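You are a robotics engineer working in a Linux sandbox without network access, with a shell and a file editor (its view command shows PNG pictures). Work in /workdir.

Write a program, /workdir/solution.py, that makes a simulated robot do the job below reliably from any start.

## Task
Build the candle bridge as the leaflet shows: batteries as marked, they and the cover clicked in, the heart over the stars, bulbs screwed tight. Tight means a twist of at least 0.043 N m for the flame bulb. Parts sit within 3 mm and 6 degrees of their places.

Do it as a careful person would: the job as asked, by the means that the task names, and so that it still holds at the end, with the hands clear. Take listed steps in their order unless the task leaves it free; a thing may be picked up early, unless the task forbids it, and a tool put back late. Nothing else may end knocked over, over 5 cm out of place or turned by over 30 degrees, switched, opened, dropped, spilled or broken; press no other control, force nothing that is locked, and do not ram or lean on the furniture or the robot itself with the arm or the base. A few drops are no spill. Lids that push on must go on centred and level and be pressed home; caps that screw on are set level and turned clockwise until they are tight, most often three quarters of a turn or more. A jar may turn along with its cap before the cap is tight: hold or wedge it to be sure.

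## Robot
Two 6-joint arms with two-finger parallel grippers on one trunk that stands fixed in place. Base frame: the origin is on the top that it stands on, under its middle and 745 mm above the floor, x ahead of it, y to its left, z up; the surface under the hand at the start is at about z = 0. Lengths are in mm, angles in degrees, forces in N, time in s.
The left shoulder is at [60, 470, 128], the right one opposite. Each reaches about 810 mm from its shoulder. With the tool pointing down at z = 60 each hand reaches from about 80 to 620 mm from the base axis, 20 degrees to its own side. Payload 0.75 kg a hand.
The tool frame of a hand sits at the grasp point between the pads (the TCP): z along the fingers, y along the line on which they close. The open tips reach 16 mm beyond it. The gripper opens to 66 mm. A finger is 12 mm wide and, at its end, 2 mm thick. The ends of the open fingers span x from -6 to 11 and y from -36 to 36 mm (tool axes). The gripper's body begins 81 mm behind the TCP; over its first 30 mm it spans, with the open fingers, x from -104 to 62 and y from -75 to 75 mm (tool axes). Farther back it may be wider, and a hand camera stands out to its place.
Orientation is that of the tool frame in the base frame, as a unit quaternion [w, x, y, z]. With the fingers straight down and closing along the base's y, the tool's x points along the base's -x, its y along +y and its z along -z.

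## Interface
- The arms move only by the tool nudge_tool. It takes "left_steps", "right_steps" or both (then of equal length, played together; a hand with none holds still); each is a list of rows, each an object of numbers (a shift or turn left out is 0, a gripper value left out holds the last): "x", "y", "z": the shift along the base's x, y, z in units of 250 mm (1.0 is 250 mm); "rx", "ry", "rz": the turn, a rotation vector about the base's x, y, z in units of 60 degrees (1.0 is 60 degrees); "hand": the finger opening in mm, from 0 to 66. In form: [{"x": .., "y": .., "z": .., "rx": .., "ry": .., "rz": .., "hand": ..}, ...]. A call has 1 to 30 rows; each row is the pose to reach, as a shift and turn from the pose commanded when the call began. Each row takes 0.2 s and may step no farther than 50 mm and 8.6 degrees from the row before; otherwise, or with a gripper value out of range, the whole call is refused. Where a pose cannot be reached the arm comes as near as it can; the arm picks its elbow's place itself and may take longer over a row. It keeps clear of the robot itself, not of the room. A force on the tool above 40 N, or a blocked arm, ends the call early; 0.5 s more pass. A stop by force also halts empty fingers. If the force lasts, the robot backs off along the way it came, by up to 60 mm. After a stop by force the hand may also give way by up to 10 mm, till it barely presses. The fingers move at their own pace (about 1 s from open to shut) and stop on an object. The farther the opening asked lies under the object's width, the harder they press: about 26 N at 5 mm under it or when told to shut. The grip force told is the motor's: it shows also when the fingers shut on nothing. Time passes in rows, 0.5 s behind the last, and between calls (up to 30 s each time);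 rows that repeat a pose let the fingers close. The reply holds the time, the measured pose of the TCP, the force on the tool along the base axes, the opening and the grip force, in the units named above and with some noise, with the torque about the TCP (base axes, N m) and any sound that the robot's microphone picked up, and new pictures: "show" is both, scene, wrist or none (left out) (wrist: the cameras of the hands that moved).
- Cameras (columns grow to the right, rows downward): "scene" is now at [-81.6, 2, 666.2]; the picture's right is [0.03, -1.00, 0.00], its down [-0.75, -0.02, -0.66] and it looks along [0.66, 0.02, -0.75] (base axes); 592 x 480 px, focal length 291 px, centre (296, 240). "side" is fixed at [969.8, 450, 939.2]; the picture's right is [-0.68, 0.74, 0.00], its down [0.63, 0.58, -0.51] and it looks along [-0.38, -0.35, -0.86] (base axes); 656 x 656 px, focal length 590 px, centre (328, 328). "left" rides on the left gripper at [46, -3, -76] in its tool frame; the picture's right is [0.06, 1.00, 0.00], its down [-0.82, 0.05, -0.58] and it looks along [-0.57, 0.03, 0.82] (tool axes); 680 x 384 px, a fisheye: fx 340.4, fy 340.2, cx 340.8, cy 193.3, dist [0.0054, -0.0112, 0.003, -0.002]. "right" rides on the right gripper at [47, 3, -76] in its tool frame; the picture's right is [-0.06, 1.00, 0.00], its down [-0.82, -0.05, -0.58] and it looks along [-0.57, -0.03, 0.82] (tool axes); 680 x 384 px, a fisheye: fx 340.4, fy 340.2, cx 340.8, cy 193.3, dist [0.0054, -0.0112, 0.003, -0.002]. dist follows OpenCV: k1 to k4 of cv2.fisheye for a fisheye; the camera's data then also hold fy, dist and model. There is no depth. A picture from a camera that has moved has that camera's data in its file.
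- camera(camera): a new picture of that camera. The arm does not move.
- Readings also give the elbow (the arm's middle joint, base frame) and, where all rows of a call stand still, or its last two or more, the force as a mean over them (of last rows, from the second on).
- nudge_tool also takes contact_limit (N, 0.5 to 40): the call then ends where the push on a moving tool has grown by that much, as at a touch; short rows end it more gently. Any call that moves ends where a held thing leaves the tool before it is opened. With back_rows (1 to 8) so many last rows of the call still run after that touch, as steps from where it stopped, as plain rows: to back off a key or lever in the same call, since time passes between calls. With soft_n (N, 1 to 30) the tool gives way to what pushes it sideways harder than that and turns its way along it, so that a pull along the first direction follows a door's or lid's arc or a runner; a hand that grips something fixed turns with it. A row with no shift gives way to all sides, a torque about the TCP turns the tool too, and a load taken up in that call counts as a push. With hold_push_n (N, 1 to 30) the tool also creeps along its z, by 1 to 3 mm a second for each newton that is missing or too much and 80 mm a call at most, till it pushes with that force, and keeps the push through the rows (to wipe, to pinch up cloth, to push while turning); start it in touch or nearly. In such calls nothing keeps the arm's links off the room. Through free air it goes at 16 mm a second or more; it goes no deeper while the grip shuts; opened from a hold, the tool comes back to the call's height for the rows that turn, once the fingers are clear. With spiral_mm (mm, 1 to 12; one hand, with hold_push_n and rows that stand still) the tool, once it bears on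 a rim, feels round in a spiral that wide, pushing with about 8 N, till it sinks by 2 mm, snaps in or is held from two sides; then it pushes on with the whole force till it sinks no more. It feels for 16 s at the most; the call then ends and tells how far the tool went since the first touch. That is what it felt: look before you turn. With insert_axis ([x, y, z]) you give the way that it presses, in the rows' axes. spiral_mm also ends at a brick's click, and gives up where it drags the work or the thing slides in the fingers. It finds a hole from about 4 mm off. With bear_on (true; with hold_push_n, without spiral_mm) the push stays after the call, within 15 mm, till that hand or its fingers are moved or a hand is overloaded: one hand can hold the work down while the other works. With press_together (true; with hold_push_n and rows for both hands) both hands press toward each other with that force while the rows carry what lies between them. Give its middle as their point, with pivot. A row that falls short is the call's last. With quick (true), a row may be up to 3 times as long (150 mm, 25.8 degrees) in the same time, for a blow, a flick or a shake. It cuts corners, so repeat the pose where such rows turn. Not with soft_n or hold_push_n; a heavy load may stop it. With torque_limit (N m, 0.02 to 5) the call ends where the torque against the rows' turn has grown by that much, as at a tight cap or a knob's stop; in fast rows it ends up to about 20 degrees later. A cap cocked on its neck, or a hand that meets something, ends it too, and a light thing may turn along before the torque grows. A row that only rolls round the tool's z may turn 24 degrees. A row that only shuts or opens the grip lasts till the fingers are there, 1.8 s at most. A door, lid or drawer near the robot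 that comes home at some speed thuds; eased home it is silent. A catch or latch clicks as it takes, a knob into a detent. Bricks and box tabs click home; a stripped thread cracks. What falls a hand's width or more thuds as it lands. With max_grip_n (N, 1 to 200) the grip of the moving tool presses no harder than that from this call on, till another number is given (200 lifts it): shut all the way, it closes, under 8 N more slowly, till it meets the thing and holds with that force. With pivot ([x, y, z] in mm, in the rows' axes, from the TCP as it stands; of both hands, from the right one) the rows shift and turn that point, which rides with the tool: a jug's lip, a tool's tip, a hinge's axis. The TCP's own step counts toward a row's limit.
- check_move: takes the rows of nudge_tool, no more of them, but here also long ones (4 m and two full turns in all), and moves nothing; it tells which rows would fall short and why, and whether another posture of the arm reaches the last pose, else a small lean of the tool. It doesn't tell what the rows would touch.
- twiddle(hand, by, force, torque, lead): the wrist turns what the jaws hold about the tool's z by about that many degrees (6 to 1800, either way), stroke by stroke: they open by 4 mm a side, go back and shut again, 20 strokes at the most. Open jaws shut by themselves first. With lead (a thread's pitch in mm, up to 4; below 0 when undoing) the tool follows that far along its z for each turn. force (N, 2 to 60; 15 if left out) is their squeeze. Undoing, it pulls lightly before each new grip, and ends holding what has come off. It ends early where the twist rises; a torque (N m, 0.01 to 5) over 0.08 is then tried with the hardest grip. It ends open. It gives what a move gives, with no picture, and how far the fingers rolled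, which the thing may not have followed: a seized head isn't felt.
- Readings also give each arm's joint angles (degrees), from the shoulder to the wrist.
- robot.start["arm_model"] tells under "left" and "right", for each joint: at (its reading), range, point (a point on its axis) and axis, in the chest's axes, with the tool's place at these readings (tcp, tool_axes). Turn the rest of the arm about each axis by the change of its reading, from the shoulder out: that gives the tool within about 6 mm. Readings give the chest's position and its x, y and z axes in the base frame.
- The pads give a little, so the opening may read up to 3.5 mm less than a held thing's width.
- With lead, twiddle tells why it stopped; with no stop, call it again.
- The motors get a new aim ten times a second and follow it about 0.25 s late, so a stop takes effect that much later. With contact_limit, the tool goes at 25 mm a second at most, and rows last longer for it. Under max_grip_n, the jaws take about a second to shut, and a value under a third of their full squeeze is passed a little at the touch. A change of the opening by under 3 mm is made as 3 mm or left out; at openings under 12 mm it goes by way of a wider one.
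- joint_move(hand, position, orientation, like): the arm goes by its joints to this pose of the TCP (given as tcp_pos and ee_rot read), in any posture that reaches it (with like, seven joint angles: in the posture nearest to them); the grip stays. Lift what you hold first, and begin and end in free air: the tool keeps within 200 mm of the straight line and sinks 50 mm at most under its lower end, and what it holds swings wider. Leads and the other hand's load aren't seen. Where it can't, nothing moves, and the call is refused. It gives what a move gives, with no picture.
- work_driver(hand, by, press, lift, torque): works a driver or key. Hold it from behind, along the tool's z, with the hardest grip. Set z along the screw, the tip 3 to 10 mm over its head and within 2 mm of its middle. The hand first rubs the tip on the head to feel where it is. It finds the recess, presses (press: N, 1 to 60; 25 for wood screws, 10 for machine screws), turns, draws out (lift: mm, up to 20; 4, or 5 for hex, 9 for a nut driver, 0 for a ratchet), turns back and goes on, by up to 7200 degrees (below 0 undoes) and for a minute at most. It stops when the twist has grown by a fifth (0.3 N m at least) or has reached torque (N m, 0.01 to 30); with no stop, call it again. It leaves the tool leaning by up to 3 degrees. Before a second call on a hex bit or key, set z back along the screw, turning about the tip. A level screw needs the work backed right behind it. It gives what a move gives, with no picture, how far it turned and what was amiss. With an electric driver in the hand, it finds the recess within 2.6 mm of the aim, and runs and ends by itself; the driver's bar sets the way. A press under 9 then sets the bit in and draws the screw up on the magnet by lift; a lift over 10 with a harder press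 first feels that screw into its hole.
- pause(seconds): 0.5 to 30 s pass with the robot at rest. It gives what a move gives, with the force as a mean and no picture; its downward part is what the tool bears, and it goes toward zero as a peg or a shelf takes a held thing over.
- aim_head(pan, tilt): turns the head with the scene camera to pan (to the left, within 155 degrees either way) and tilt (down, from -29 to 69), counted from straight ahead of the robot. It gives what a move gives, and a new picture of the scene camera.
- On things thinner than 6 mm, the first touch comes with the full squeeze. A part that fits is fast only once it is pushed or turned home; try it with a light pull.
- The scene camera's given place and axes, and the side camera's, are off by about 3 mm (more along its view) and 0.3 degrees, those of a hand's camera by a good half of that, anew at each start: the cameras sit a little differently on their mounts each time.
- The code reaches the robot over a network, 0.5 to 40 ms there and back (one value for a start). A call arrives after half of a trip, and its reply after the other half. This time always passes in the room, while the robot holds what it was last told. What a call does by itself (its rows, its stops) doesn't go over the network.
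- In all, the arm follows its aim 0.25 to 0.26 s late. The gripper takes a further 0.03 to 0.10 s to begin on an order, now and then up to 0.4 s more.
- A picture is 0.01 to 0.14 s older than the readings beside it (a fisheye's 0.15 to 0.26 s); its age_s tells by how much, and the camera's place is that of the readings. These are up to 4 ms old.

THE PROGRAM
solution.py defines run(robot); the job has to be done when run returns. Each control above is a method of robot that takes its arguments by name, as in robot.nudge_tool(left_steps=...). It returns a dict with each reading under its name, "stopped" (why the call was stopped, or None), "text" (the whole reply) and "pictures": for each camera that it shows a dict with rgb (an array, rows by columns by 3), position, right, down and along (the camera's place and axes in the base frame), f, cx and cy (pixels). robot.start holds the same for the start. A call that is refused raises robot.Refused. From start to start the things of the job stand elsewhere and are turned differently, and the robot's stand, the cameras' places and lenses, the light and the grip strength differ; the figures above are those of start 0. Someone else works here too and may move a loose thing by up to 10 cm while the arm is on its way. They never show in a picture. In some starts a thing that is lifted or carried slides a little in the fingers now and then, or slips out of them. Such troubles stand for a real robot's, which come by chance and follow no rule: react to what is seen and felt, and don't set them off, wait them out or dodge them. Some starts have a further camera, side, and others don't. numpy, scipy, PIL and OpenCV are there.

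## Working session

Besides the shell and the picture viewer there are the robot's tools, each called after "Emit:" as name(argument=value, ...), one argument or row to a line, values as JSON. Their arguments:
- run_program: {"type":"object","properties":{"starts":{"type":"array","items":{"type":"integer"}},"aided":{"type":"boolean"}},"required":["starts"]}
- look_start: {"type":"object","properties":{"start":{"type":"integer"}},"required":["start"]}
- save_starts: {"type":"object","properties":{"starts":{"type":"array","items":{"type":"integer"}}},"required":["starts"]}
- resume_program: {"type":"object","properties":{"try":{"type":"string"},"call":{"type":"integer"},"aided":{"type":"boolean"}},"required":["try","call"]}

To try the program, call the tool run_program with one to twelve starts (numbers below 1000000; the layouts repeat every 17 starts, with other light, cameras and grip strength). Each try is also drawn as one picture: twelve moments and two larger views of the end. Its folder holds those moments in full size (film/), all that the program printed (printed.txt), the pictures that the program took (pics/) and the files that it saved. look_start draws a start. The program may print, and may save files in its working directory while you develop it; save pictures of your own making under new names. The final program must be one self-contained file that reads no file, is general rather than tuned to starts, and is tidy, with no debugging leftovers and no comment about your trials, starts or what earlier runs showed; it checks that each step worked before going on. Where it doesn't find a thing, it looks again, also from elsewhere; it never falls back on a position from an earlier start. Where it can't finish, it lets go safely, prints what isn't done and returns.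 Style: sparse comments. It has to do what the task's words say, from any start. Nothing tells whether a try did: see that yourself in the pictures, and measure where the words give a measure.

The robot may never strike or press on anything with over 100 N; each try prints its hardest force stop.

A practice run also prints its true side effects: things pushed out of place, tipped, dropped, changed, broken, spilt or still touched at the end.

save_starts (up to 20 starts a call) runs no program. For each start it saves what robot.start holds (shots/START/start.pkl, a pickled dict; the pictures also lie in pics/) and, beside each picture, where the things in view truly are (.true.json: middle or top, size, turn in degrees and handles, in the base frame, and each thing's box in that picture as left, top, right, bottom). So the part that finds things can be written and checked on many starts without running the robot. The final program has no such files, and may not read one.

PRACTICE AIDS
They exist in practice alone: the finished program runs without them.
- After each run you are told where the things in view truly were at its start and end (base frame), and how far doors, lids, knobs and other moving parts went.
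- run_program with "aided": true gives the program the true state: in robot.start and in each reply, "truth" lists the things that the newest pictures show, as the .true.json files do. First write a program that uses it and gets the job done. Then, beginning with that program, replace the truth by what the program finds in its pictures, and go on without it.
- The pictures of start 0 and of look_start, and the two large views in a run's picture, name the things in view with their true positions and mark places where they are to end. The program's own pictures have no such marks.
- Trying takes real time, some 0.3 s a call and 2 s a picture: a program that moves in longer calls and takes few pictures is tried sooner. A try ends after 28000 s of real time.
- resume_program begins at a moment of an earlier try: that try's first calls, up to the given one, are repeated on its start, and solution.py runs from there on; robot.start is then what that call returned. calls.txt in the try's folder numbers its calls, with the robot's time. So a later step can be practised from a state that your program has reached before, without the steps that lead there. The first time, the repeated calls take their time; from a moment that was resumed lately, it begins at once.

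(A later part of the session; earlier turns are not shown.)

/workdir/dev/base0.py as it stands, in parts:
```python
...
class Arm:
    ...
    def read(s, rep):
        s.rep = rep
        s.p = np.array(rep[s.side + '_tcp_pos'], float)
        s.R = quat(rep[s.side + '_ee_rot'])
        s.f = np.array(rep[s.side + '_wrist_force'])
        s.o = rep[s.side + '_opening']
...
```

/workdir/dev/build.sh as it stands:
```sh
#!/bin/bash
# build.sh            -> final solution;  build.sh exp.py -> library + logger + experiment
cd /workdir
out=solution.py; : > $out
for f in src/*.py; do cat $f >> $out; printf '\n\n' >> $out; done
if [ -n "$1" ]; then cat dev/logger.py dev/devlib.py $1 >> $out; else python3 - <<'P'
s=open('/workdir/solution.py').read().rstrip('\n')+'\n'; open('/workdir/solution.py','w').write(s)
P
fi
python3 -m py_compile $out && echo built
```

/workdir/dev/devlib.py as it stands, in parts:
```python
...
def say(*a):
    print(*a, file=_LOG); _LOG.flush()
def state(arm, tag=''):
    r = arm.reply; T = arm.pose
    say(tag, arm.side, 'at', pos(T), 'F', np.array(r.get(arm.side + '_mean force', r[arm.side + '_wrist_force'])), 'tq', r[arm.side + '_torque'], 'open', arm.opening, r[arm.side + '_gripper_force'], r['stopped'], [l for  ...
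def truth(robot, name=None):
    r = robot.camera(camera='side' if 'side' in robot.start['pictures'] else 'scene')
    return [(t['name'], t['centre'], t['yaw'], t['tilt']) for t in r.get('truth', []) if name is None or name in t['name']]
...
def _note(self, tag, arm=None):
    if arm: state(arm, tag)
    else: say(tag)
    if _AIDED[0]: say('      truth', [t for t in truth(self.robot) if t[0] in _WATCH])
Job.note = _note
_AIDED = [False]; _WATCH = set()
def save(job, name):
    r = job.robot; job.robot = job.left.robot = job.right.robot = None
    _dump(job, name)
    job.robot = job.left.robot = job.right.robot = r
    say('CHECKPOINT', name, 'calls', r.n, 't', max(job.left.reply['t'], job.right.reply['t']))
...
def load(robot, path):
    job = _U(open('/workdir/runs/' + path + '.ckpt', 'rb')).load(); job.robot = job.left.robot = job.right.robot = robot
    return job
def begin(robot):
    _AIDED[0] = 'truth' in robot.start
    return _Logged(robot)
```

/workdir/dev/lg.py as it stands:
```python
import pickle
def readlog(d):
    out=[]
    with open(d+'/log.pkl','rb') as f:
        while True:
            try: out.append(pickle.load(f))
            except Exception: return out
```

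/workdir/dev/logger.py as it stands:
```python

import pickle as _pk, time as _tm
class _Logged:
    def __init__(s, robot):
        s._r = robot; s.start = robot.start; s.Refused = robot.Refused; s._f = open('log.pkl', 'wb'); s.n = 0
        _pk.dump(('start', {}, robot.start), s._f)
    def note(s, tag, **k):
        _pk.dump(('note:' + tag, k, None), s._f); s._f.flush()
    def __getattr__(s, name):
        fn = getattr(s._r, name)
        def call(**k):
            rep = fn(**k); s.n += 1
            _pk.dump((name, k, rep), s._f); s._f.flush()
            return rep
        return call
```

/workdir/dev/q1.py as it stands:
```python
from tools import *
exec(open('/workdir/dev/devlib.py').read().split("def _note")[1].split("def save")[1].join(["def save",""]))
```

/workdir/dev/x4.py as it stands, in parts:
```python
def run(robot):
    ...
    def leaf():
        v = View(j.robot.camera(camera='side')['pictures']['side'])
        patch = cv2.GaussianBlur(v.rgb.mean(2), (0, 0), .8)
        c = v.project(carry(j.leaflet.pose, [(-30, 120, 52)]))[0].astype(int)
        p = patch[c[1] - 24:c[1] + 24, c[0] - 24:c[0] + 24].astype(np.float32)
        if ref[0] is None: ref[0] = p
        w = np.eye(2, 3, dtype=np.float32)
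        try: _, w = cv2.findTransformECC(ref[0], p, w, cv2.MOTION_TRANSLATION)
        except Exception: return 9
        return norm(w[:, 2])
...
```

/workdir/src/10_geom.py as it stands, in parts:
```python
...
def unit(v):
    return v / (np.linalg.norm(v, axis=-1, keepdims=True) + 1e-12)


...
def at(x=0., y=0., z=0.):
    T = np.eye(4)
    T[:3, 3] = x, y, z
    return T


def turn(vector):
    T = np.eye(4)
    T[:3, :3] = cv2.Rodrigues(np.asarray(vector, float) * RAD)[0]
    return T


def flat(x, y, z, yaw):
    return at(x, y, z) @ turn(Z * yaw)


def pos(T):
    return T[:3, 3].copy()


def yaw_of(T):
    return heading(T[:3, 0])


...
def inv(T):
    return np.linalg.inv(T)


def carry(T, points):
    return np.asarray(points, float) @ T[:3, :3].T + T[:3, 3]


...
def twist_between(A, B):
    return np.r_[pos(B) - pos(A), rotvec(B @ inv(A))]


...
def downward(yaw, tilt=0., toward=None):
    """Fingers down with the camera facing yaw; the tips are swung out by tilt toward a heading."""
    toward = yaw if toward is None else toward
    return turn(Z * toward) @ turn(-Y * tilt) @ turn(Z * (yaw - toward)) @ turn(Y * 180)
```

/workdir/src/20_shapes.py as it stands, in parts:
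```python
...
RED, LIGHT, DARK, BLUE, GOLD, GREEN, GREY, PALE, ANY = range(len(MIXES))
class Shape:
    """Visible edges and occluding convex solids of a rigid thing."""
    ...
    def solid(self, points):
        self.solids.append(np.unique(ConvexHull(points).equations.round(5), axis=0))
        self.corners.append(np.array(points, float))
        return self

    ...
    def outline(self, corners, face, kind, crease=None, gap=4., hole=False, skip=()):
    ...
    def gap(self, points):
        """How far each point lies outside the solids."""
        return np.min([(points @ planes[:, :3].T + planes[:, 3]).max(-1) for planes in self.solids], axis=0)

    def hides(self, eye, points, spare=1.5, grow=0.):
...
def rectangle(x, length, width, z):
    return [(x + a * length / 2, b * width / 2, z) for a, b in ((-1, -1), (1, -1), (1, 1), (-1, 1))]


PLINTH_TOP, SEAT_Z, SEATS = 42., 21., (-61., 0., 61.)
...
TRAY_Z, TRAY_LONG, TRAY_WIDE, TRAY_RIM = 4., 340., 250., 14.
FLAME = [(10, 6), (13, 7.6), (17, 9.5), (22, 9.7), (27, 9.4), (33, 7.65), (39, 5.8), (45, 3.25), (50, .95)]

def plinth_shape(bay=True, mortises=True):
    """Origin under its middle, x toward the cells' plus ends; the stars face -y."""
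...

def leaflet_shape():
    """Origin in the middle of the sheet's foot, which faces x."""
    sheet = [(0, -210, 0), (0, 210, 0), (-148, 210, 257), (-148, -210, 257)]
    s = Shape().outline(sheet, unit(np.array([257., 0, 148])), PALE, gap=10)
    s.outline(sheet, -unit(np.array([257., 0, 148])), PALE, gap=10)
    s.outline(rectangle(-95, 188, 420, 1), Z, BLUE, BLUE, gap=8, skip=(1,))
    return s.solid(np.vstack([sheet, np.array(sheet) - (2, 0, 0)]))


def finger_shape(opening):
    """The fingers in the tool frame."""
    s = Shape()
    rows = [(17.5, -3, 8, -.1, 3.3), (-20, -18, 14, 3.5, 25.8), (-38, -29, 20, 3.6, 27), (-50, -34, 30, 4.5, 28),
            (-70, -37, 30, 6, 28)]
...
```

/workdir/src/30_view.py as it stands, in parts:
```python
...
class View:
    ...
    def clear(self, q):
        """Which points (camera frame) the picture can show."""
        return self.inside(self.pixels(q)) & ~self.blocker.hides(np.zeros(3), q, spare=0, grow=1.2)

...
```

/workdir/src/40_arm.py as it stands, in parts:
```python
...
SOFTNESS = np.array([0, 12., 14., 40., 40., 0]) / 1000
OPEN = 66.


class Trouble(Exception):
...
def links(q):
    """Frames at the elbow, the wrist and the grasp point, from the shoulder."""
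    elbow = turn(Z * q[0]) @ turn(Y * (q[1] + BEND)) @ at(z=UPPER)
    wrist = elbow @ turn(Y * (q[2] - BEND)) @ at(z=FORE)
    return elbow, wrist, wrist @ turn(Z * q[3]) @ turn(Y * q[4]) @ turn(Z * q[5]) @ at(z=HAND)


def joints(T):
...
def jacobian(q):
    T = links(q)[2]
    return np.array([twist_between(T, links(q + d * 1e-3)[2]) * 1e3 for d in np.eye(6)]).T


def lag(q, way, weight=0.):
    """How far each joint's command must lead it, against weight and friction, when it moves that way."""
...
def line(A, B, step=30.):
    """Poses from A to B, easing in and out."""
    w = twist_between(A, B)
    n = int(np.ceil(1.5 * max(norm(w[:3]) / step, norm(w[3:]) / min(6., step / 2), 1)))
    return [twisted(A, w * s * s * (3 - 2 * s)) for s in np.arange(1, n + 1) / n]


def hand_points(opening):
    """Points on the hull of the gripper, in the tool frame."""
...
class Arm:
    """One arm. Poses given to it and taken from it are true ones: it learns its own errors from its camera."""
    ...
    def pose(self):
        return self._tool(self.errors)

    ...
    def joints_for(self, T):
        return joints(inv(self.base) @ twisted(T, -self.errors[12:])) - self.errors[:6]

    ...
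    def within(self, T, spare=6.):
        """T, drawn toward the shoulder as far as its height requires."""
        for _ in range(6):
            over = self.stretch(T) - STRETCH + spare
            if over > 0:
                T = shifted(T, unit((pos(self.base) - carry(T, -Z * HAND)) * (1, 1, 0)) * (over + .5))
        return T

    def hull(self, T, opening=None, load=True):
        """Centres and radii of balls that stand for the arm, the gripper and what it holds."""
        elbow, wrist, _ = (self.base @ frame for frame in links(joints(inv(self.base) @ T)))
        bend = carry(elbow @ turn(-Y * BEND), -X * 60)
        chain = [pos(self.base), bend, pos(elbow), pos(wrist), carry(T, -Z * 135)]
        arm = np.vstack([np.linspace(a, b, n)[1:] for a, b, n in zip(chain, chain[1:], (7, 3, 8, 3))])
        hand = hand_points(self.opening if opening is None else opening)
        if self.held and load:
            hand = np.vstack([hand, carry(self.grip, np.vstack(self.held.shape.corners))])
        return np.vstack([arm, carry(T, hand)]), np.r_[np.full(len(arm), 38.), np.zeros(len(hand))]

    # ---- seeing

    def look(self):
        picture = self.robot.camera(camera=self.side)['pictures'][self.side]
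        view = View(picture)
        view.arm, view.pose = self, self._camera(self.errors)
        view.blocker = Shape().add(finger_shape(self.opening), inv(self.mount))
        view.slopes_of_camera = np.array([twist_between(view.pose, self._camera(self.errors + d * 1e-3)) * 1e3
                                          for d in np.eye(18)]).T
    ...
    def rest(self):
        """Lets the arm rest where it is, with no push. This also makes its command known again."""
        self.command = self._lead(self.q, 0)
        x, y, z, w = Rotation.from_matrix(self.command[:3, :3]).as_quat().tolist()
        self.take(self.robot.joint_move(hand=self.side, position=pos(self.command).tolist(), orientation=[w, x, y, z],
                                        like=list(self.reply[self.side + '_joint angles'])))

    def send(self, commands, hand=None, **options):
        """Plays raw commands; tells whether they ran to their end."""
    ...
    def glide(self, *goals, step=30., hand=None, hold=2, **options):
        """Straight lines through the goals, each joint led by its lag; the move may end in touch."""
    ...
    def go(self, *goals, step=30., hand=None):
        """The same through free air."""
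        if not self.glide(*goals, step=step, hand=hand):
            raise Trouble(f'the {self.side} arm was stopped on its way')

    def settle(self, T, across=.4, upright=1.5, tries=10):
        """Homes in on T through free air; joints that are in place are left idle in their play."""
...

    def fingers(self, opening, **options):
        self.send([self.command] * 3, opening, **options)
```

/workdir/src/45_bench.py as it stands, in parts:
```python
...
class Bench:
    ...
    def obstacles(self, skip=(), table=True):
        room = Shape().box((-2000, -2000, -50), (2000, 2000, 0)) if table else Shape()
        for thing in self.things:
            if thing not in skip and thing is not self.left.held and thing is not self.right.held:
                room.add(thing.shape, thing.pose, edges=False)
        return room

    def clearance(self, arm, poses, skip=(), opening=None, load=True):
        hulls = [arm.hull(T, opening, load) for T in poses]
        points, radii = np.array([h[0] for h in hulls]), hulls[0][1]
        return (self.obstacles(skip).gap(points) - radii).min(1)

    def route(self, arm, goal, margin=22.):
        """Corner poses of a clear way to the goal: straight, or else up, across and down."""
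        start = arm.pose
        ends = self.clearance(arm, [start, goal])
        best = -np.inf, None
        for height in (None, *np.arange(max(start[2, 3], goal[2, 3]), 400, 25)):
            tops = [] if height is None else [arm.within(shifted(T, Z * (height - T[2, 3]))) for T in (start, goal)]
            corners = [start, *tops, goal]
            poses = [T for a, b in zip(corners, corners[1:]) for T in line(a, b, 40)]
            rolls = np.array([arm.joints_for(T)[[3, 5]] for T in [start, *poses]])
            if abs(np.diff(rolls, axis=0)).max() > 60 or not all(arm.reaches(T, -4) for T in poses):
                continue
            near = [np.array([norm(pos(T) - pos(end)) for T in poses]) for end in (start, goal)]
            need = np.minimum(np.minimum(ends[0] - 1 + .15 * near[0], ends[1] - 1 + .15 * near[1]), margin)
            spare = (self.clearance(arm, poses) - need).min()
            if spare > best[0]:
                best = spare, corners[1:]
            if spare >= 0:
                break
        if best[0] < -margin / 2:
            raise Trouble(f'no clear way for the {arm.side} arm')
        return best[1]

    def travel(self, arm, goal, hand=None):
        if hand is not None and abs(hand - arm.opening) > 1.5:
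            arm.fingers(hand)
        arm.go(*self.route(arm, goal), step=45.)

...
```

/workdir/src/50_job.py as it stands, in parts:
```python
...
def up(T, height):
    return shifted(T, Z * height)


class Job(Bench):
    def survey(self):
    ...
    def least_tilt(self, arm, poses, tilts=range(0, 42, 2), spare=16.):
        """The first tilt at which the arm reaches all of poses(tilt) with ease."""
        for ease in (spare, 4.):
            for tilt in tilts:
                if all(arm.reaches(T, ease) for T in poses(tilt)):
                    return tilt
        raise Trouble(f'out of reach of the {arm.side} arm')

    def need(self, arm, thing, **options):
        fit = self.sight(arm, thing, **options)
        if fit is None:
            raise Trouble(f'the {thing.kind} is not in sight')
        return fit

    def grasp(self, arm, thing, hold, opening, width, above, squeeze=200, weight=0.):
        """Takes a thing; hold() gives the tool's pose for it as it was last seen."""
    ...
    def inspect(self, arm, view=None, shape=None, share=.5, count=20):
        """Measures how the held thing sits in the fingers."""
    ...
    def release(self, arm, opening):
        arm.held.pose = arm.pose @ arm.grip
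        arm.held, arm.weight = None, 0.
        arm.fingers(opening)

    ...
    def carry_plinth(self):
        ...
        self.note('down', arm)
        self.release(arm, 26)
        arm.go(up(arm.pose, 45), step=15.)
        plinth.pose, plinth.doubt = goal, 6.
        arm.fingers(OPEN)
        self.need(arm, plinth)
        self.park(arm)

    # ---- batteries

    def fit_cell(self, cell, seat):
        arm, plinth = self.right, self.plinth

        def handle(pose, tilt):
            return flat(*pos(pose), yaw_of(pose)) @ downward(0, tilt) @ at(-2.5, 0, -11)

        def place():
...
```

```bash
cd /workdir
python3 - <<'E'
import re
p='src/20_shapes.py'; s=open(p).read()
s=s.replace('''        return np.min([(points @ planes[:, :3].T + planes[:, 3]).max(-1) for planes in self.solids], axis=0)
''','''        planes = np.vstack(self.solids)
        firsts = np.cumsum([0] + [len(s) for s in self.solids[:-1]])
        return np.maximum.reduceat(points @ planes[:, :3].T + planes[:, 3], firsts, axis=-1).min(-1)
''')
s=s.replace('''def leaflet_shape():
    """Origin in the middle of the sheet's foot, which faces x."""
    sheet = [(0, -210, 0), (0, 210, 0), (-148, 210, 257), (-148, -210, 257)]
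    s = Shape().outline(sheet, unit(np.array([257., 0, 148])), PALE, gap=10)
    s.outline(sheet, -unit(np.array([257., 0, 148])), PALE, gap=10)
    s.outline(rectangle(-95, 188, 420, 1), Z, BLUE, BLUE, gap=8, skip=(1,))
    return s.solid(np.vstack([sheet, np.array(sheet) - (2, 0, 0)]))
''','''def leaflet_shape():
    """Origin in the middle of the sheet's foot, which faces x."""
    normal = unit(np.array([257., 0, 148]))
    s = Shape().outline(SHEET, normal, PALE, gap=10).outline(SHEET, -normal, PALE, gap=10)
    s.outline(rectangle(-95, 188, 420, 1), Z, BLUE, BLUE, gap=8, skip=(1,))
    return s.solid(np.vstack([SHEET, SHEET - 2 * normal]))


def upper_arm_shape():
    """Origin at the shoulder, z along the link."""
    return Shape().solid([(x, sign * y, z) for sign in (-1, 1) for x, y, z in (
        (-22, 20, -15), (22, 20, -15), (-22, 47, 262), (-22, 47, 325), (82, 47, 272), (82, 47, 325))])
''')
s=s.replace('''FLAME = [''','''SHEET = np.array([(0., -210, 0), (0, 210, 0), (-148, 210, 257), (-148, -210, 257)])
FLAME = [''')
open(p,'w').write(s)

p='src/40_arm.py'; s=open(p).read()
old=s[s.index('    def hull('):s.index('    # ---- seeing')]
new='''    def hull(self, T, opening=None, load=True):
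        """Centres and radii of balls that stand for the forearm, the gripper and what it holds."""
        elbow, wrist, _ = (pos(self.base @ frame) for frame in links(joints(inv(self.base) @ T)))
        arm = np.vstack([np.linspace(elbow, wrist, 8), np.linspace(wrist, carry(T, -Z * 135), 3)[1:]])
        hand = hand_points(self.opening if opening is None else opening)
        if self.held and load:
            hand = np.vstack([hand, carry(self.grip, np.vstack(self.held.shape.corners))])
        return np.vstack([arm, carry(T, hand)]), np.r_[np.full(len(arm), 38.), np.zeros(len(hand))]

    def elbow_room(self, T, points):
        q = joints(inv(self.base) @ T)
        return UPPER_ARM.gap(carry(inv(self.base @ turn(Z * q[0]) @ turn(Y * q[1])), points)).min()

'''
s=s.replace(old,new).replace("OPEN = 66.\n","OPEN = 66.\nUPPER_ARM = upper_arm_shape()\n")
s=s.replace('''    def fingers(self''','''    def bear(self, T, force, rows=3):
        """Pushes straight down with about that force from T, or falls through to where the push is spent."""
        q = self.joints_for(T)
        way = np.sign(np.linalg.lstsq(jacobian(q), -np.eye(6)[2], rcond=None)[0]) * (0, 1, 1, 0, 1, 0)
        goal = self.base @ links(q + lag(q, way, self.weight - force))[2]
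        return self.send(line(self.command, goal, 8.) + [goal] * rows)

    def fingers(self''')
open(p,'w').write(s)

p='src/45_bench.py'; s=open(p).read()
old=s[s.index('    def clearance('):s.index('    def route(')]
new='''    def clearance(self, arm, poses, skip=(), opening=None, load=True):
        room = self.obstacles(skip)
        rim = carry(self.leaflet.pose, np.linspace(SHEET, np.roll(SHEET, 1, 0), 40).reshape(-1, 3))
        hulls = (arm.hull(T, opening, load) for T in poses)
        return np.array([min((room.gap(points) - radii).min(), arm.elbow_room(T, rim))
                         for T, (points, radii) in zip(poses, hulls)])

'''
s=s.replace(old,new)
open(p,'w').write(s)

p='src/50_job.py'; s=open(p).read()
s=s[:s.index('    # ---- batteries')].rstrip()+'\n'
open(p,'w').write(s)
E
cat > dev/x5.py <<'E'
def extra(arm):
    known = ('t:', 'left_', 'right_', 'chest', 'head', 'right joints', 'left joints')
    return [l for l in arm.reply['text'].split('\n') if not l.startswith(known)]
def fit_cell(self, cell, seat, opening, hold_press):
    arm, plinth = self.right, self.plinth
    def handle(pose, tilt):
        return flat(*pos(pose), yaw_of(pose)) @ downward(0, tilt) @ at(-2.5, 0, -11)
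    def place():
        return plinth.pose @ at(seat, 0, SEAT_Z)
    tilt = self.least_tilt(arm, lambda t: [up(handle(place(), t), 45)])
    say('tilt', tilt, 'clear', self.clearance(arm, [up(handle(place(), tilt), h) for h in (0, 40)], skip=[plinth]))
    self.grasp(arm, cell, lambda: handle(cell.pose, tilt), 42, 26, 40, weight=.7)
    arm.go(up(arm.pose, 45), step=15.)
    self.inspect(arm)
    self.travel(arm, arm.within(up(place() @ inv(arm.grip), 75)))
    self.need(arm, plinth, view=self.inspect(arm))
    arm.go(up(place() @ inv(arm.grip), 40), step=15.)
    self.need(arm, plinth, view=self.inspect(arm))
    arm.settle(up(place() @ inv(arm.grip), 30))
    goal = place() @ inv(arm.grip)
    arm.glide(up(goal, 6), step=6.)
    self.note(f'lowered {twist_between(goal, arm.pose)} {extra(arm)}', arm)
    if hold_press:
        for F in (4, 8, 12, 16, 20, 24):
            arm.bear(up(goal, arm.pose[2, 3] - goal[2, 3]), F)
            self.note(f'hold-push {F} {twist_between(goal, arm.pose)} {extra(arm)}', arm)
        arm.look()
    arm.rest()
    self.release(arm, 31)
    self.note('released', arm)
    arm.go(up(arm.pose, 35), step=10.)
    arm.look()
    arm.fingers(opening)
    tip = place() @ at(z=np.sqrt(169 - (opening / 2) ** 2)) @ downward(0, tilt) @ at(-2.5, 0, -17)
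    arm.settle(up(tip, 22), .8, 3)
    arm.glide(up(tip, 7), step=6.)
    self.note(f'touch {twist_between(tip, arm.pose)} {extra(arm)}', arm)
    for F in (4, 8, 12, 16, 20, 24, 28):
        arm.bear(up(tip, arm.pose[2, 3] - tip[2, 3]), F)
        self.note(f'push {F} {twist_between(tip, arm.pose)} {extra(arm)}', arm)
    arm.look()
    arm.rest()
    arm.go(up(tip, 50), step=10.)
    arm.fingers(OPEN)
    arm.look()
    cell.pose = place()
def run(robot):
    j = Job(begin(robot)); j.survey(); save(j, 'survey')
    j.carry_plinth(); j.note('parked %s %s' % (pos(j.plinth.pose), yaw_of(j.plinth.pose))); save(j, 'plinth')
    _WATCH.update(['candle plinth', 'blue battery'])
    fit_cell(j, j.cells[0], 61, 12, False); save(j, 'cell1')
    fit_cell(j, j.cells[1], 0, 0, True); save(j, 'cell2')
E
python3 - <<'E'
p='/workdir/dev/devlib.py'; s=open(p).read()
s=s.replace("[t for t in truth(self.robot) if t[0] in _WATCH])","' '.join('%s%s y%.0f t%.0f;' % (t[0].split()[-1], np.array(t[1]).astype(int), t[2], t[3]) for t in truth(self.robot) if t[0] in _WATCH and t[1][0] < _NEAR[0]))")
s=s.replace("_AIDED = [False]","_NEAR = [420]; _AIDED = [False]")
s=s.replace(", [l for l in r['text'].split('\\n') if 'sound' in l.lower() or 'click' in l.lower()])",")")
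open(p,'w').write(s)
E
dev/build.sh dev/x5.py
```

```text
built
```

Emit:
run_program(
  starts=[10],
  aided=true,
)

```text
start 10: the program ran to its end; ended at 180 s after 152 calls; force stops 0; side effects: none; picture: runs/013_start10/film.png
truly, at the start (base frame, mm): candle plinth middle [423.0, 65.0, 21.0], turned 83.0 degrees; stepped arch middle [474.0, -346.0, 101.0], turned -178.0 degrees; drip ring middle [614.0, 331.0, 10.0], turned 94.0 degrees; candle sleeve middle [609.0, 406.0, 37.0], turned 94.0 degrees; drip ring middle [551.0, 326.0, 10.0], turned 94.0 degrees; candle sleeve middle [545.0, 401.0, 37.0], turned 94.0 degrees; drip ring middle [487.0, 321.0, 10.0], turned 94.0 degrees; candle sleeve middle [481.0, 396.0, 37.0], turned 94.0 degrees; drip ring middle [423.0, 317.0, 10.0], turned 94.0 degrees; candle sleeve middle [417.0, 391.0, 37.0], turned 94.0 degrees; drip ring middle [359.0, 312.0, 10.0], turned 94.0 degrees; candle sleeve middle [354.0, 387.0, 37.0], turned 94.0 degrees; blue battery middle [585.0, -182.0, 17.0], turned 92.0 degrees; blue battery middle [515.0, -184.0, 17.0], turned 92.0 degrees; blue battery middle [445.0, -187.0, 17.0], turned 92.0 degrees; battery cover middle [471.0, -269.0, 15.0], turned -178.0 degrees
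truly, at the end (base frame, mm): candle plinth middle [310.0, 43.0, 21.0], turned 89.0 degrees; stepped arch middle [475.0, -346.0, 101.0], turned -178.0 degrees; drip ring middle [614.0, 331.0, 10.0], turned 94.0 degrees; candle sleeve middle [609.0, 406.0, 37.0], turned 94.0 degrees; drip ring middle [551.0, 326.0, 10.0], turned 94.0 degrees; candle sleeve middle [545.0, 401.0, 37.0], turned 94.0 degrees; drip ring middle [487.0, 321.0, 10.0], turned 94.0 degrees; candle sleeve middle [481.0, 396.0, 37.0], turned 94.0 degrees; drip ring middle [423.0, 317.0, 10.0], turned 94.0 degrees; candle sleeve middle [417.0, 391.0, 37.0], turned 94.0 degrees; drip ring middle [359.0, 312.0, 10.0], turned 94.0 degrees; candle sleeve middle [354.0, 387.0, 37.0], turned 94.0 degrees; blue battery middle [585.0, -182.0, 17.0], turned 92.0 degrees; blue battery middle [310.0, 43.0, 21.0], turned 90.0 degrees; blue battery middle [311.0, 104.0, 24.0], turned 89.0 degrees; battery cover middle [472.0, -269.0, 15.0], turned -178.0 degrees
```

```bash
cd /workdir; sed -n '/CHECKPOINT plinth/,$p' runs/013_start10/notes.txt | cut -c1-220 | awk '/truth/{sub(/^ +truth/," T");printf "%s\n",$0;next}{printf "\n%s",$0}' | grep -v '^$'
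```

```text
CHECKPOINT plinth calls 31 t 47.4
tilt 20 clear [13.  26.6]
   fit 12 sight<need 41/41 sc 0.26 moved [-0.3 -0.8  0.  -0.  -0.   0.2] cam [-0.6  4.5 -1.7  1.4  0.3 -0.8]
   fit 13 sight<need 65/66 sc 0.27 moved [ 0.2 -0.1 -0.   0.   0.  -0.1] cam [-0.4  0.6  0.5 -0.2 -0.1  0.4]
   fit 14 inspect<fit_cell 23/42 sc 0.27 moved [-0.1  0.8 -0.8  0.1  0.  -0. ] cam [ 0.  0.  0.  0.  0. -0.]
   fit 15 inspect<fit_cell 32/42 sc 0.33 moved [ 0.   0.  -0.   0.2 -0.  -0.2] cam [ 0.  0.  0.  0. -0.  0.]
   fit 16 sight<need 51/51 sc 0.22 moved [-1.7  0.2 -0.  -0.   0.   0.3] cam [ 0.3  0.5  2.4  0.5 -1.1 -0.2]
   fit 17 inspect<fit_cell 37/41 sc 0.29 moved [ 0.  -0.8  0.6 -0.1 -0.   0.1] cam [ 0.  0.  0. -0. -0. -0.]
   fit 18 sight<need 68/68 sc 0.35 moved [-0.1  0.  -0.  -0.  -0.  -0.1] cam [ 0.6 -0.4 -0.2  0.2  0.2  0. ]
lowered [ 0.9 -1.   9.8  0.1 -0.4 -0.1] [] right at [310.2 103.4  41.7] F [0.7 0.4 8.3] tq [-0.28, 0.1, 0.06] open 24.6 30.7 None T plinth[310  43  21] y89 t0; battery[311 104  29] y89 t4;
released right at [309.7 103.6  41.9] F [-4.9 -9.7 -1.8] tq [0.21, -0.2, -0.02] open 30.7 0.0 None T plinth[310  43  21] y89 t0; battery[311 104  29] y89 t4;
touch [ 0.5 -1.   8.8 -0.  -0.   0.1] [] right at [309.7 101.2  58.2] F [ -5.7 -10.8   5. ] tq [-0.19, 0.07, 0.04] open 11.8 0.6 None T plinth[310  43  21] y89 t0; battery[311 104  29] y89 t10;
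push 4 [ 0.5 -0.6  8.2  0.  -0.1  0. ] [] right at [309.8 101.6  57.6] F [ -6.6 -13.2   5.9] tq [0.3, -0.05, -0.07] open 11.9 0.8 None T plinth[310  43  21] y89 t0; battery[311 104  28] y89 t10;
push 8 [ 0.3 -2.   3.7 -0.4  0.2 -0. ] [] right at [309.5 100.3  53. ] F [ 1.6  3.2 10.6] tq [-0.2, 0.01, 0.03] open 12.0 1.3 None T plinth[310  43  21] y89 t0; battery[310 104  25] y88 t14;
push 12 [ 0.7 -2.   3.5 -0.2 -0.  -0.1] [] right at [309.9 100.2  52.8] F [ 4.2  7.6 20.6] tq [-0.35, 0.14, 0.0] open 11.9 1.0 None T plinth[310  43  21] y89 t0; battery[311 104  25] y89 t14;
push 16 [ 0.7 -2.   3.5 -0.1 -0.1 -0.1] [] right at [310.  100.2  52.9] F [-2.9 -5.9 20.2] tq [0.15, -0.07, -0.02] open 11.9 0.9 None T plinth[310  43  21] y89 t0; battery[311 104  25] y89 t14;
push 20 [ 0.8 -2.   3.4 -0.1 -0.  -0.1] [] right at [310.  100.2  52.8] F [-3.  -7.  23.8] tq [0.27, -0.08, -0.06] open 11.9 0.3 None T plinth[310  43  21] y89 t0; battery[311 104  25] y89 t14;
push 24 [ 0.7 -2.2  3.4 -0.2  0.   0. ] [] right at [310.  100.1  52.7] F [-4.6 -9.3 26.2] tq [0.33, -0.08, -0.05] open 12.0 0.8 None T plinth[310  43  21] y89 t0; battery[311 104  25] y89 t14;
push 28 [ 0.9 -2.   3.1 -0.1  0.1 -0. ] [] right at [310.2 100.3  52.5] F [ 6.1 10.4 35.5] tq [-0.33, 0.05, 0.09] open 12.0 1.4 None T plinth[310  43  21] y89 t0; battery[311 104  24] y88 t14;
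CHECKPOINT cell1 calls 83 t 108.5
tilt 4 clear [14.1 27.9]
   fit 19 sight<need 68/68 sc 0.24 moved [2.6 0.1 0.  0.  0.  0.1] cam [-0.1 -0.  -1.2  0.1  0.   0.1]
   fit 20 sight<need 68/68 sc 0.25 moved [-0. -0.  0. -0. -0.  0.] cam [ 0.  -0.1 -0.1  0.   0.   0. ]
   fit 21 inspect<fit_cell 29/44 sc 0.28 moved [ 0.1  0.1  0.2 -0.5 -0.1 -0.2] cam [ 0.  0.  0.  0.  0. -0.]
   fit 22 inspect<fit_cell 40/45 sc 0.39 moved [-0.1 -0.4  0.5 -0.2  0.1  0.1] cam [ 0.  0.  0. -0.  0.  0.]
   fit 23 sight<need 113/120 sc 0.32 moved [ 0.2  0.9 -0.  -0.   0.   0. ] cam [-0.2 -0.3  0.9  0.1 -0.1 -0. ]
   fit 24 inspect<fit_cell 37/44 sc 0.39 moved [ 0.1  0.6 -0.6  0.4 -0.1 -0.2] cam [ 0.  0.  0. -0.  0. -0.]
   fit 25 sight<need 102/107 sc 0.29 moved [ 0.1 -0.4 -0.   0.  -0.  -0.1] cam [-0.1  0.2  0.6 -0.1 -0.   0. ]
lowered [ 0.7  0.2  9.8  0.3 -0.1 -0. ] [] right at [309.7  46.9  42.9] F [1.  1.9 8.5] tq [-0.31, 0.15, 0.02] open 24.6 31.9 None T plinth[310  44  21] y89 t0; battery[310  44  29] y90 t5; battery[311 105  24] y89 t14;
hold-push 4 [ 0.3  0.2  8.1  0.3 -0.1 -0. ] [] right at [309.3  46.9  41.3] F [-3.2 -6.3  5.1] tq [0.29, -0.11, 0.0] open 24.6 31.2 None T plinth[310  44  21] y89 t0; battery[310  44  28] y90 t5; battery[311 105  24] y89 t14;
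hold-push 8 [-0.1 -0.   3.6 -0.   0.   0.1] [] right at [309.   46.7  36.8] F [-1.4 -1.4  7.5] tq [-0.16, 0.06, -0.02] open 24.6 30.9 None T plinth[310  44  21] y89 t0; battery[310  43  23] y90 t5; battery[311 105  24] y89 t14;
hold-push 12 [-0.3 -0.2  0.9 -0.   0.  -0. ] ['heard: snap'] right at [308.8  46.5  34.1] F [ 6.5 12.7 17.1] tq [-0.32, 0.17, 0.0] open 24.6 31.0 None T plinth[310  43  21] y89 t0; battery[310  43  21] y90 t5; battery[311 104  24] y89 t14;
hold-push 16 [-0.2 -0.2  0.8 -0.  -0.  -0. ] [] right at [308.8  46.5  34. ] F [ 5.4 11.  22.5] tq [-0.25, 0.09, -0.02] open 24.6 31.3 None T plinth[310  43  21] y89 t0; battery[310  43  21] y90 t6; battery[311 104  24] y89 t14;
hold-push 20 [ 0.1 -0.4  0.5  0.1 -0.2 -0. ] [] right at [309.1  46.3  33.7] F [-1.5 -3.  21.7] tq [0.03, 0.0, 0.01] open 24.6 30.7 None T plinth[310  43  21] y89 t0; battery[310  43  21] y90 t8; battery[311 104  24] y89 t14;
hold-push 24 [-0.  -0.5 -0.2  0.1 -0.2 -0. ] [] right at [309.   46.2  33. ] F [-2.2 -4.3 25. ] tq [-0.01, -0.11, -0.02] open 24.6 31.0 None T plinth[310  43  21] y89 t0; battery[310  43  21] y90 t10; battery[311 104  24] y89 t14;
released right at [309.1  46.5  32.9] F [-0.3 -0.7 -3. ] tq [0.3, -0.07, -0.03] open 29.0 0.0 None T plinth[310  43  21] y89 t0; battery[310  43  21] y90 t10; battery[311 104  24] y89 t14;
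touch [ 0.3 -0.3  6.2  0.1 -0.3  0.2] [] right at [309.4  46.2  57.2] F [2.  3.9 4. ] tq [-0.25, 0.22, 0.01] open 0.0 24.2 None T plinth[310  43  21] y89 t0; battery[310  43  21] y90 t10; battery[311 104  24] y89 t14;
push 4 [-0.5 -2.2 -0.4 -0.6  0.2  0.2] [] right at [308.6  44.3  50.6] F [0.8 1.  3.9] tq [-0.21, 0.21, -0.01] open 0.0 24.1 None T plinth[310  43  21] y89 t0; battery[310  43  21] y90 t10; battery[311 104  24] y89 t14;
push 8 [-0.4 -2.3 -0.5 -0.4  0.   0.1] [] right at [308.7  44.2  50.5] F [ 0.2 -0.2 16.6] tq [0.08, -0.21, 0.01] open 0.0 24.3 None T plinth[310  43  21] y89 t0; battery[310  43  21] y90 t10; battery[311 104  24] y89 t14;
push 12 [-0.3 -2.3 -0.4 -0.4  0.   0.1] [] right at [308.8  44.1  50.6] F [ 1.8  3.  20.4] tq [-0.41, 0.28, -0.03] open 0.0 24.2 None T plinth[310  43  21] y89 t0; battery[310  43  21] y90 t11; battery[311 104  24] y89 t14;
push 16 [-0.2 -2.3 -0.4 -0.4 -0.   0.1] [] right at [308.9  44.2  50.6] F [ -6.8 -13.8  19.6] tq [0.2, -0.09, -0.01] open 0.0 23.5 None T plinth[310  43  21] y89 t0; battery[310  43  21] y90 t11; battery[311 104  24] y89 t14;
push 20 [-0.2 -2.3 -0.4 -0.3  0.   0.1] [] right at [308.9  44.1  50.6] F [-1.3 -3.2 26.9] tq [-0.29, 0.0, -0.03] open 0.0 24.9 None T plinth[310  43  21] y89 t0; battery[310  43  21] y90 t11; battery[311 104  24] y89 t14;
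push 24 [-0.1 -2.4 -0.3 -0.3  0.   0.1] [] right at [309.   44.1  50.7] F [ -6.2 -12.4  27.3] tq [0.12, -0.19, 0.01] open 0.0 23.8 None T plinth[310  43  21] y89 t0; battery[310  43  21] y90 t11; battery[311 104  24] y89 t14;
push 28 [-0.  -2.5 -0.3 -0.3  0.   0.1] [] right at [309.1  44.   50.7] F [-0.6 -1.6 35.4] tq [-0.26, 0.1, -0.03] open 0.0 24.2 None T plinth[310  43  21] y89 t0; battery[310  43  21] y90 t11; battery[311 104  24] y89 t14;
CHECKPOINT cell2 calls 152 t 179.7
```

```bash
cd /workdir; cat > dev/m4.py <<'E'
from tools import *
import sys
run,cam=sys.argv[1],sys.argv[2]; idx=[int(a) for a in sys.argv[3:]]
L=readlog('runs/'+run)
S=[(i,r['pictures'][cam]) for i,(n,k,r) in enumerate(L) if r and cam in r.get('pictures',{})]
print([i for i,_ in S])
ims=[]
for i,p in S:
    if i in idx:
        im=(255*(p['rgb'][:,:,::-1]/255.)**.7).astype(np.uint8).copy(); cv2.putText(im,str(i),(5,20),0,.7,(0,255,0),2); ims.append(im)
if ims: sheet(ims,2)
E
python3 dev/m4.py 013_start10 right 79 83 102 152
```

```text
[0, 8, 34, 36, 43, 45, 47, 60, 79, 83, 85, 87, 98, 100, 102, 124, 129, 148, 152]
```

View /workdir/tmp/a.png

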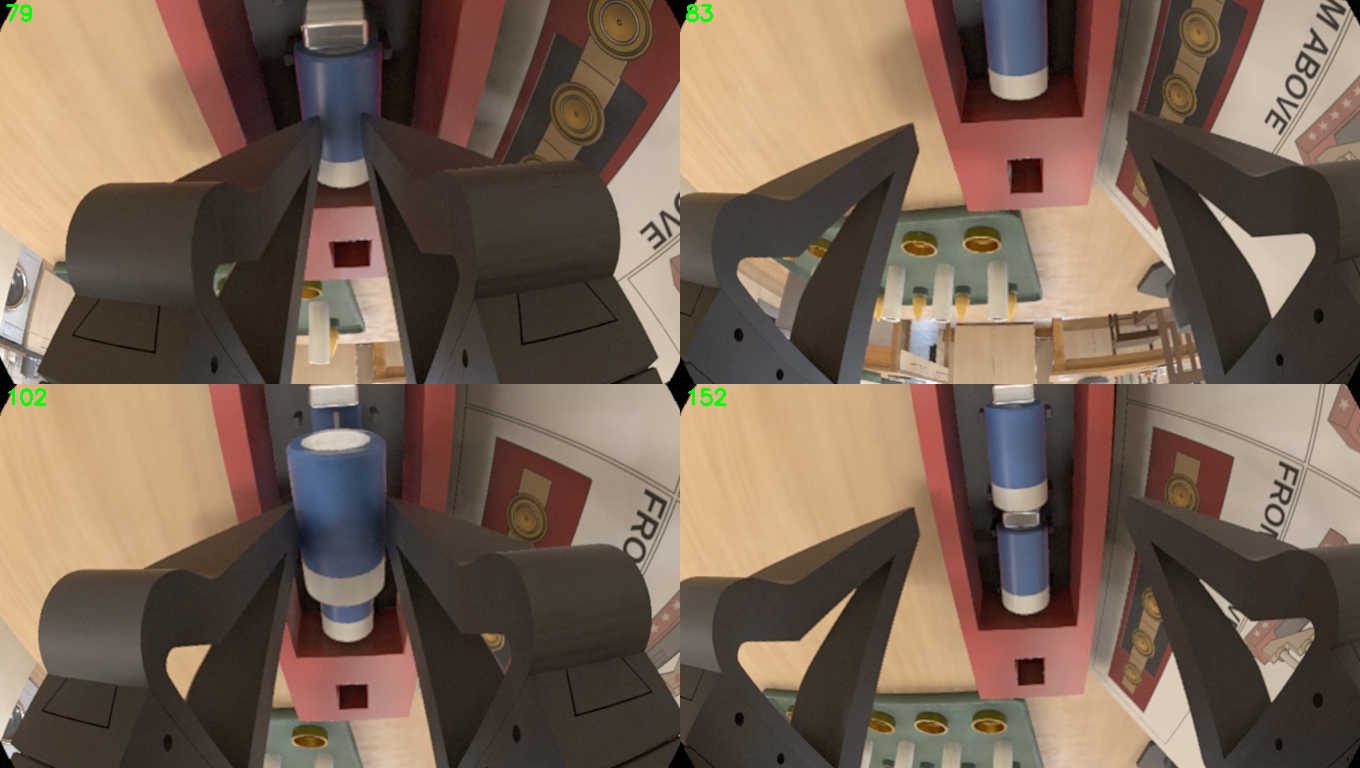

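```bash
cd /workdir
cat > dev/xlib.py <<'E'
def extra(arm):
    known = ('t:', 'left_', 'right_', 'chest', 'head', 'right joints', 'left joints')
    return [l for l in arm.reply['text'].split('\n') if not l.startswith(known)]
TIPS = at(-2.5, 0, -17)
def level(T): return flat(*pos(T), yaw_of(T))
def bring(self, arm, host, target, above, shape=None):
    goal = lambda: target() @ inv(arm.grip)
    self.travel(arm, arm.within(up(goal(), above + 35)))
    self.need(arm, host, shape=shape, view=self.inspect(arm))
    arm.go(up(goal(), above + 5), step=15.)
    self.need(arm, host, shape=shape, view=self.inspect(arm))
    ok = arm.settle(up(goal(), above))
    self.note(f'hover {ok} {twist_between(goal(), arm.pose)}', arm)
    return goal()
def push(self, arm, goal, forces):
    for F in forces:
        arm.bear(up(goal, arm.pose[2, 3] - goal[2, 3]), F)
        self.note(f'push {F} {twist_between(goal, arm.pose)} {extra(arm)}', arm)
        if any('heard' in l for l in extra(arm)): return True
E
cat dev/xlib.py > dev/x6.py; cat >> dev/x6.py <<'E'
def run(robot):
    j = load(begin(robot), '013_start10/cell2'); _AIDED[0] = True
    arm, plinth = j.right, j.plinth
    _WATCH.update(['candle plinth', 'blue battery'])
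    tip = plinth.pose @ at(61 + 14, 0, SEAT_Z + 11.5) @ downward(0, 22) @ TIPS
    arm.fingers(12); arm.go(up(tip, 30)); arm.settle(up(tip, 25), .8, 3); arm.glide(up(tip, 8), step=6.)
    push(j, arm, tip, (4, 8, 12, 16, 20, 24, 28)); arm.rest(); arm.go(up(tip, 50), step=10.)
    cell = j.cells[2]
    hold = lambda T, t: level(T) @ downward(0, t) @ at(-2.5, 0, -11)
    j.grasp(arm, cell, lambda: hold(cell.pose, 4), 42, 26, 40, weight=.7)
    arm.go(up(arm.pose, 45), step=15.); j.inspect(arm)
    goal = bring(j, arm, plinth, lambda: plinth.pose @ at(-61, 0, SEAT_Z), 30)
    arm.glide(up(goal, 6), step=6.); push(j, arm, goal, (4, 8, 12, 16, 20, 24, 28))
    arm.rest(); j.release(arm, 30); arm.go(up(arm.pose, 45), step=10.); arm.look(); save(j, 'cells')
    _WATCH.clear(); _WATCH.update(['candle plinth', 'battery cover'])
    cover = j.cover
    hold = lambda T, t: level(T) @ at(z=5.5) @ downward(0, t) @ TIPS
    cover.pose = cover.pose @ turn(Z * 180)
    tilt = j.least_tilt(arm, lambda t: [up(hold(plinth.pose @ at(z=42), t), 30)]); say('tilt', tilt)
    j.grasp(arm, cover, lambda: hold(cover.pose, tilt), 28, 10.4, 30, weight=.4)
    arm.go(up(arm.pose, 30), step=15.); j.inspect(arm)
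    goal = bring(j, arm, plinth, lambda: plinth.pose @ at(0, 0, 42), 14, shape=plinth_shape(bay=False))
    arm.glide(up(goal, 3), step=4.); arm.look(); push(j, arm, goal, (2, 4, 8, 12, 16, 20, 24, 28)); arm.look()
    arm.rest(); j.release(arm, 28); arm.go(up(arm.pose, 45), step=10.); arm.fingers(OPEN); arm.look(); j.note('cover'); save(j, 'cover')
E
dev/build.sh dev/x6.py
```

```text
built
```

Emit:
resume_program(
  try="013_start10",
  call=152,
  aided=true,
)

```text
start 10: the program crashed; ended at 267 s after 67 calls; force stops 1, the hardest at 48 N; side effects: none; picture: runs/014_start10/film.png
truly, at the start (base frame, mm): candle plinth middle [423.0, 65.0, 21.0], turned 83.0 degrees; stepped arch middle [474.0, -346.0, 101.0], turned -178.0 degrees; drip ring middle [614.0, 331.0, 10.0], turned 94.0 degrees; candle sleeve middle [609.0, 406.0, 37.0], turned 94.0 degrees; drip ring middle [551.0, 326.0, 10.0], turned 94.0 degrees; candle sleeve middle [545.0, 401.0, 37.0], turned 94.0 degrees; drip ring middle [487.0, 321.0, 10.0], turned 94.0 degrees; candle sleeve middle [481.0, 396.0, 37.0], turned 94.0 degrees; drip ring middle [423.0, 317.0, 10.0], turned 94.0 degrees; candle sleeve middle [417.0, 391.0, 37.0], turned 94.0 degrees; drip ring middle [359.0, 312.0, 10.0], turned 94.0 degrees; candle sleeve middle [354.0, 387.0, 37.0], turned 94.0 degrees; blue battery middle [585.0, -182.0, 17.0], turned 92.0 degrees; blue battery middle [515.0, -184.0, 17.0], turned 92.0 degrees; blue battery middle [445.0, -187.0, 17.0], turned 92.0 degrees; battery cover middle [471.0, -269.0, 15.0], turned -178.0 degrees
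truly, at the end (base frame, mm): candle plinth middle [310.0, 44.0, 21.0], turned 89.0 degrees; stepped arch middle [475.0, -346.0, 101.0], turned -178.0 degrees; drip ring middle [614.0, 331.0, 10.0], turned 94.0 degrees; candle sleeve middle [609.0, 406.0, 37.0], turned 94.0 degrees; drip ring middle [551.0, 326.0, 10.0], turned 94.0 degrees; candle sleeve middle [545.0, 401.0, 37.0], turned 94.0 degrees; drip ring middle [487.0, 321.0, 10.0], turned 94.0 degrees; candle sleeve middle [481.0, 396.0, 37.0], turned 94.0 degrees; drip ring middle [423.0, 317.0, 10.0], turned 94.0 degrees; candle sleeve middle [417.0, 391.0, 37.0], turned 94.0 degrees; drip ring middle [359.0, 312.0, 10.0], turned 94.0 degrees; candle sleeve middle [354.0, 387.0, 37.0], turned 94.0 degrees; blue battery middle [309.0, -17.0, 21.0], turned 89.0 degrees; blue battery middle [310.0, 44.0, 21.0], turned 90.0 degrees; blue battery middle [311.0, 105.0, 21.0], turned 89.0 degrees; battery cover middle [472.0, -269.0, 15.0], turned -178.0 degrees
Traceback (most recent call last):
  File "solution.py", line 1179, in run
    j.grasp(arm, cover, lambda: hold(cover.pose, tilt), 28, 10.4, 30, weight=.4)
    ~~~~~~~^^^^^^^^^^^^^^^^^^^^^^^^^^^^^^^^^^^^^^^^^^^^^^^^^^^^^^^^^^^^^^^^^^^^^
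  File "solution.py", line 1006, in grasp
    arm.settle(hold(), .6, 1.2, tries=6)
    ~~~~~~~~~~^^^^^^^^^^^^^^^^^^^^^^^^^^
  File "solution.py", line 863, in settle
    raise Trouble(f'the {self.side} arm was stopped on its way')
<run_path>.Trouble: the right arm was stopped on its way
```

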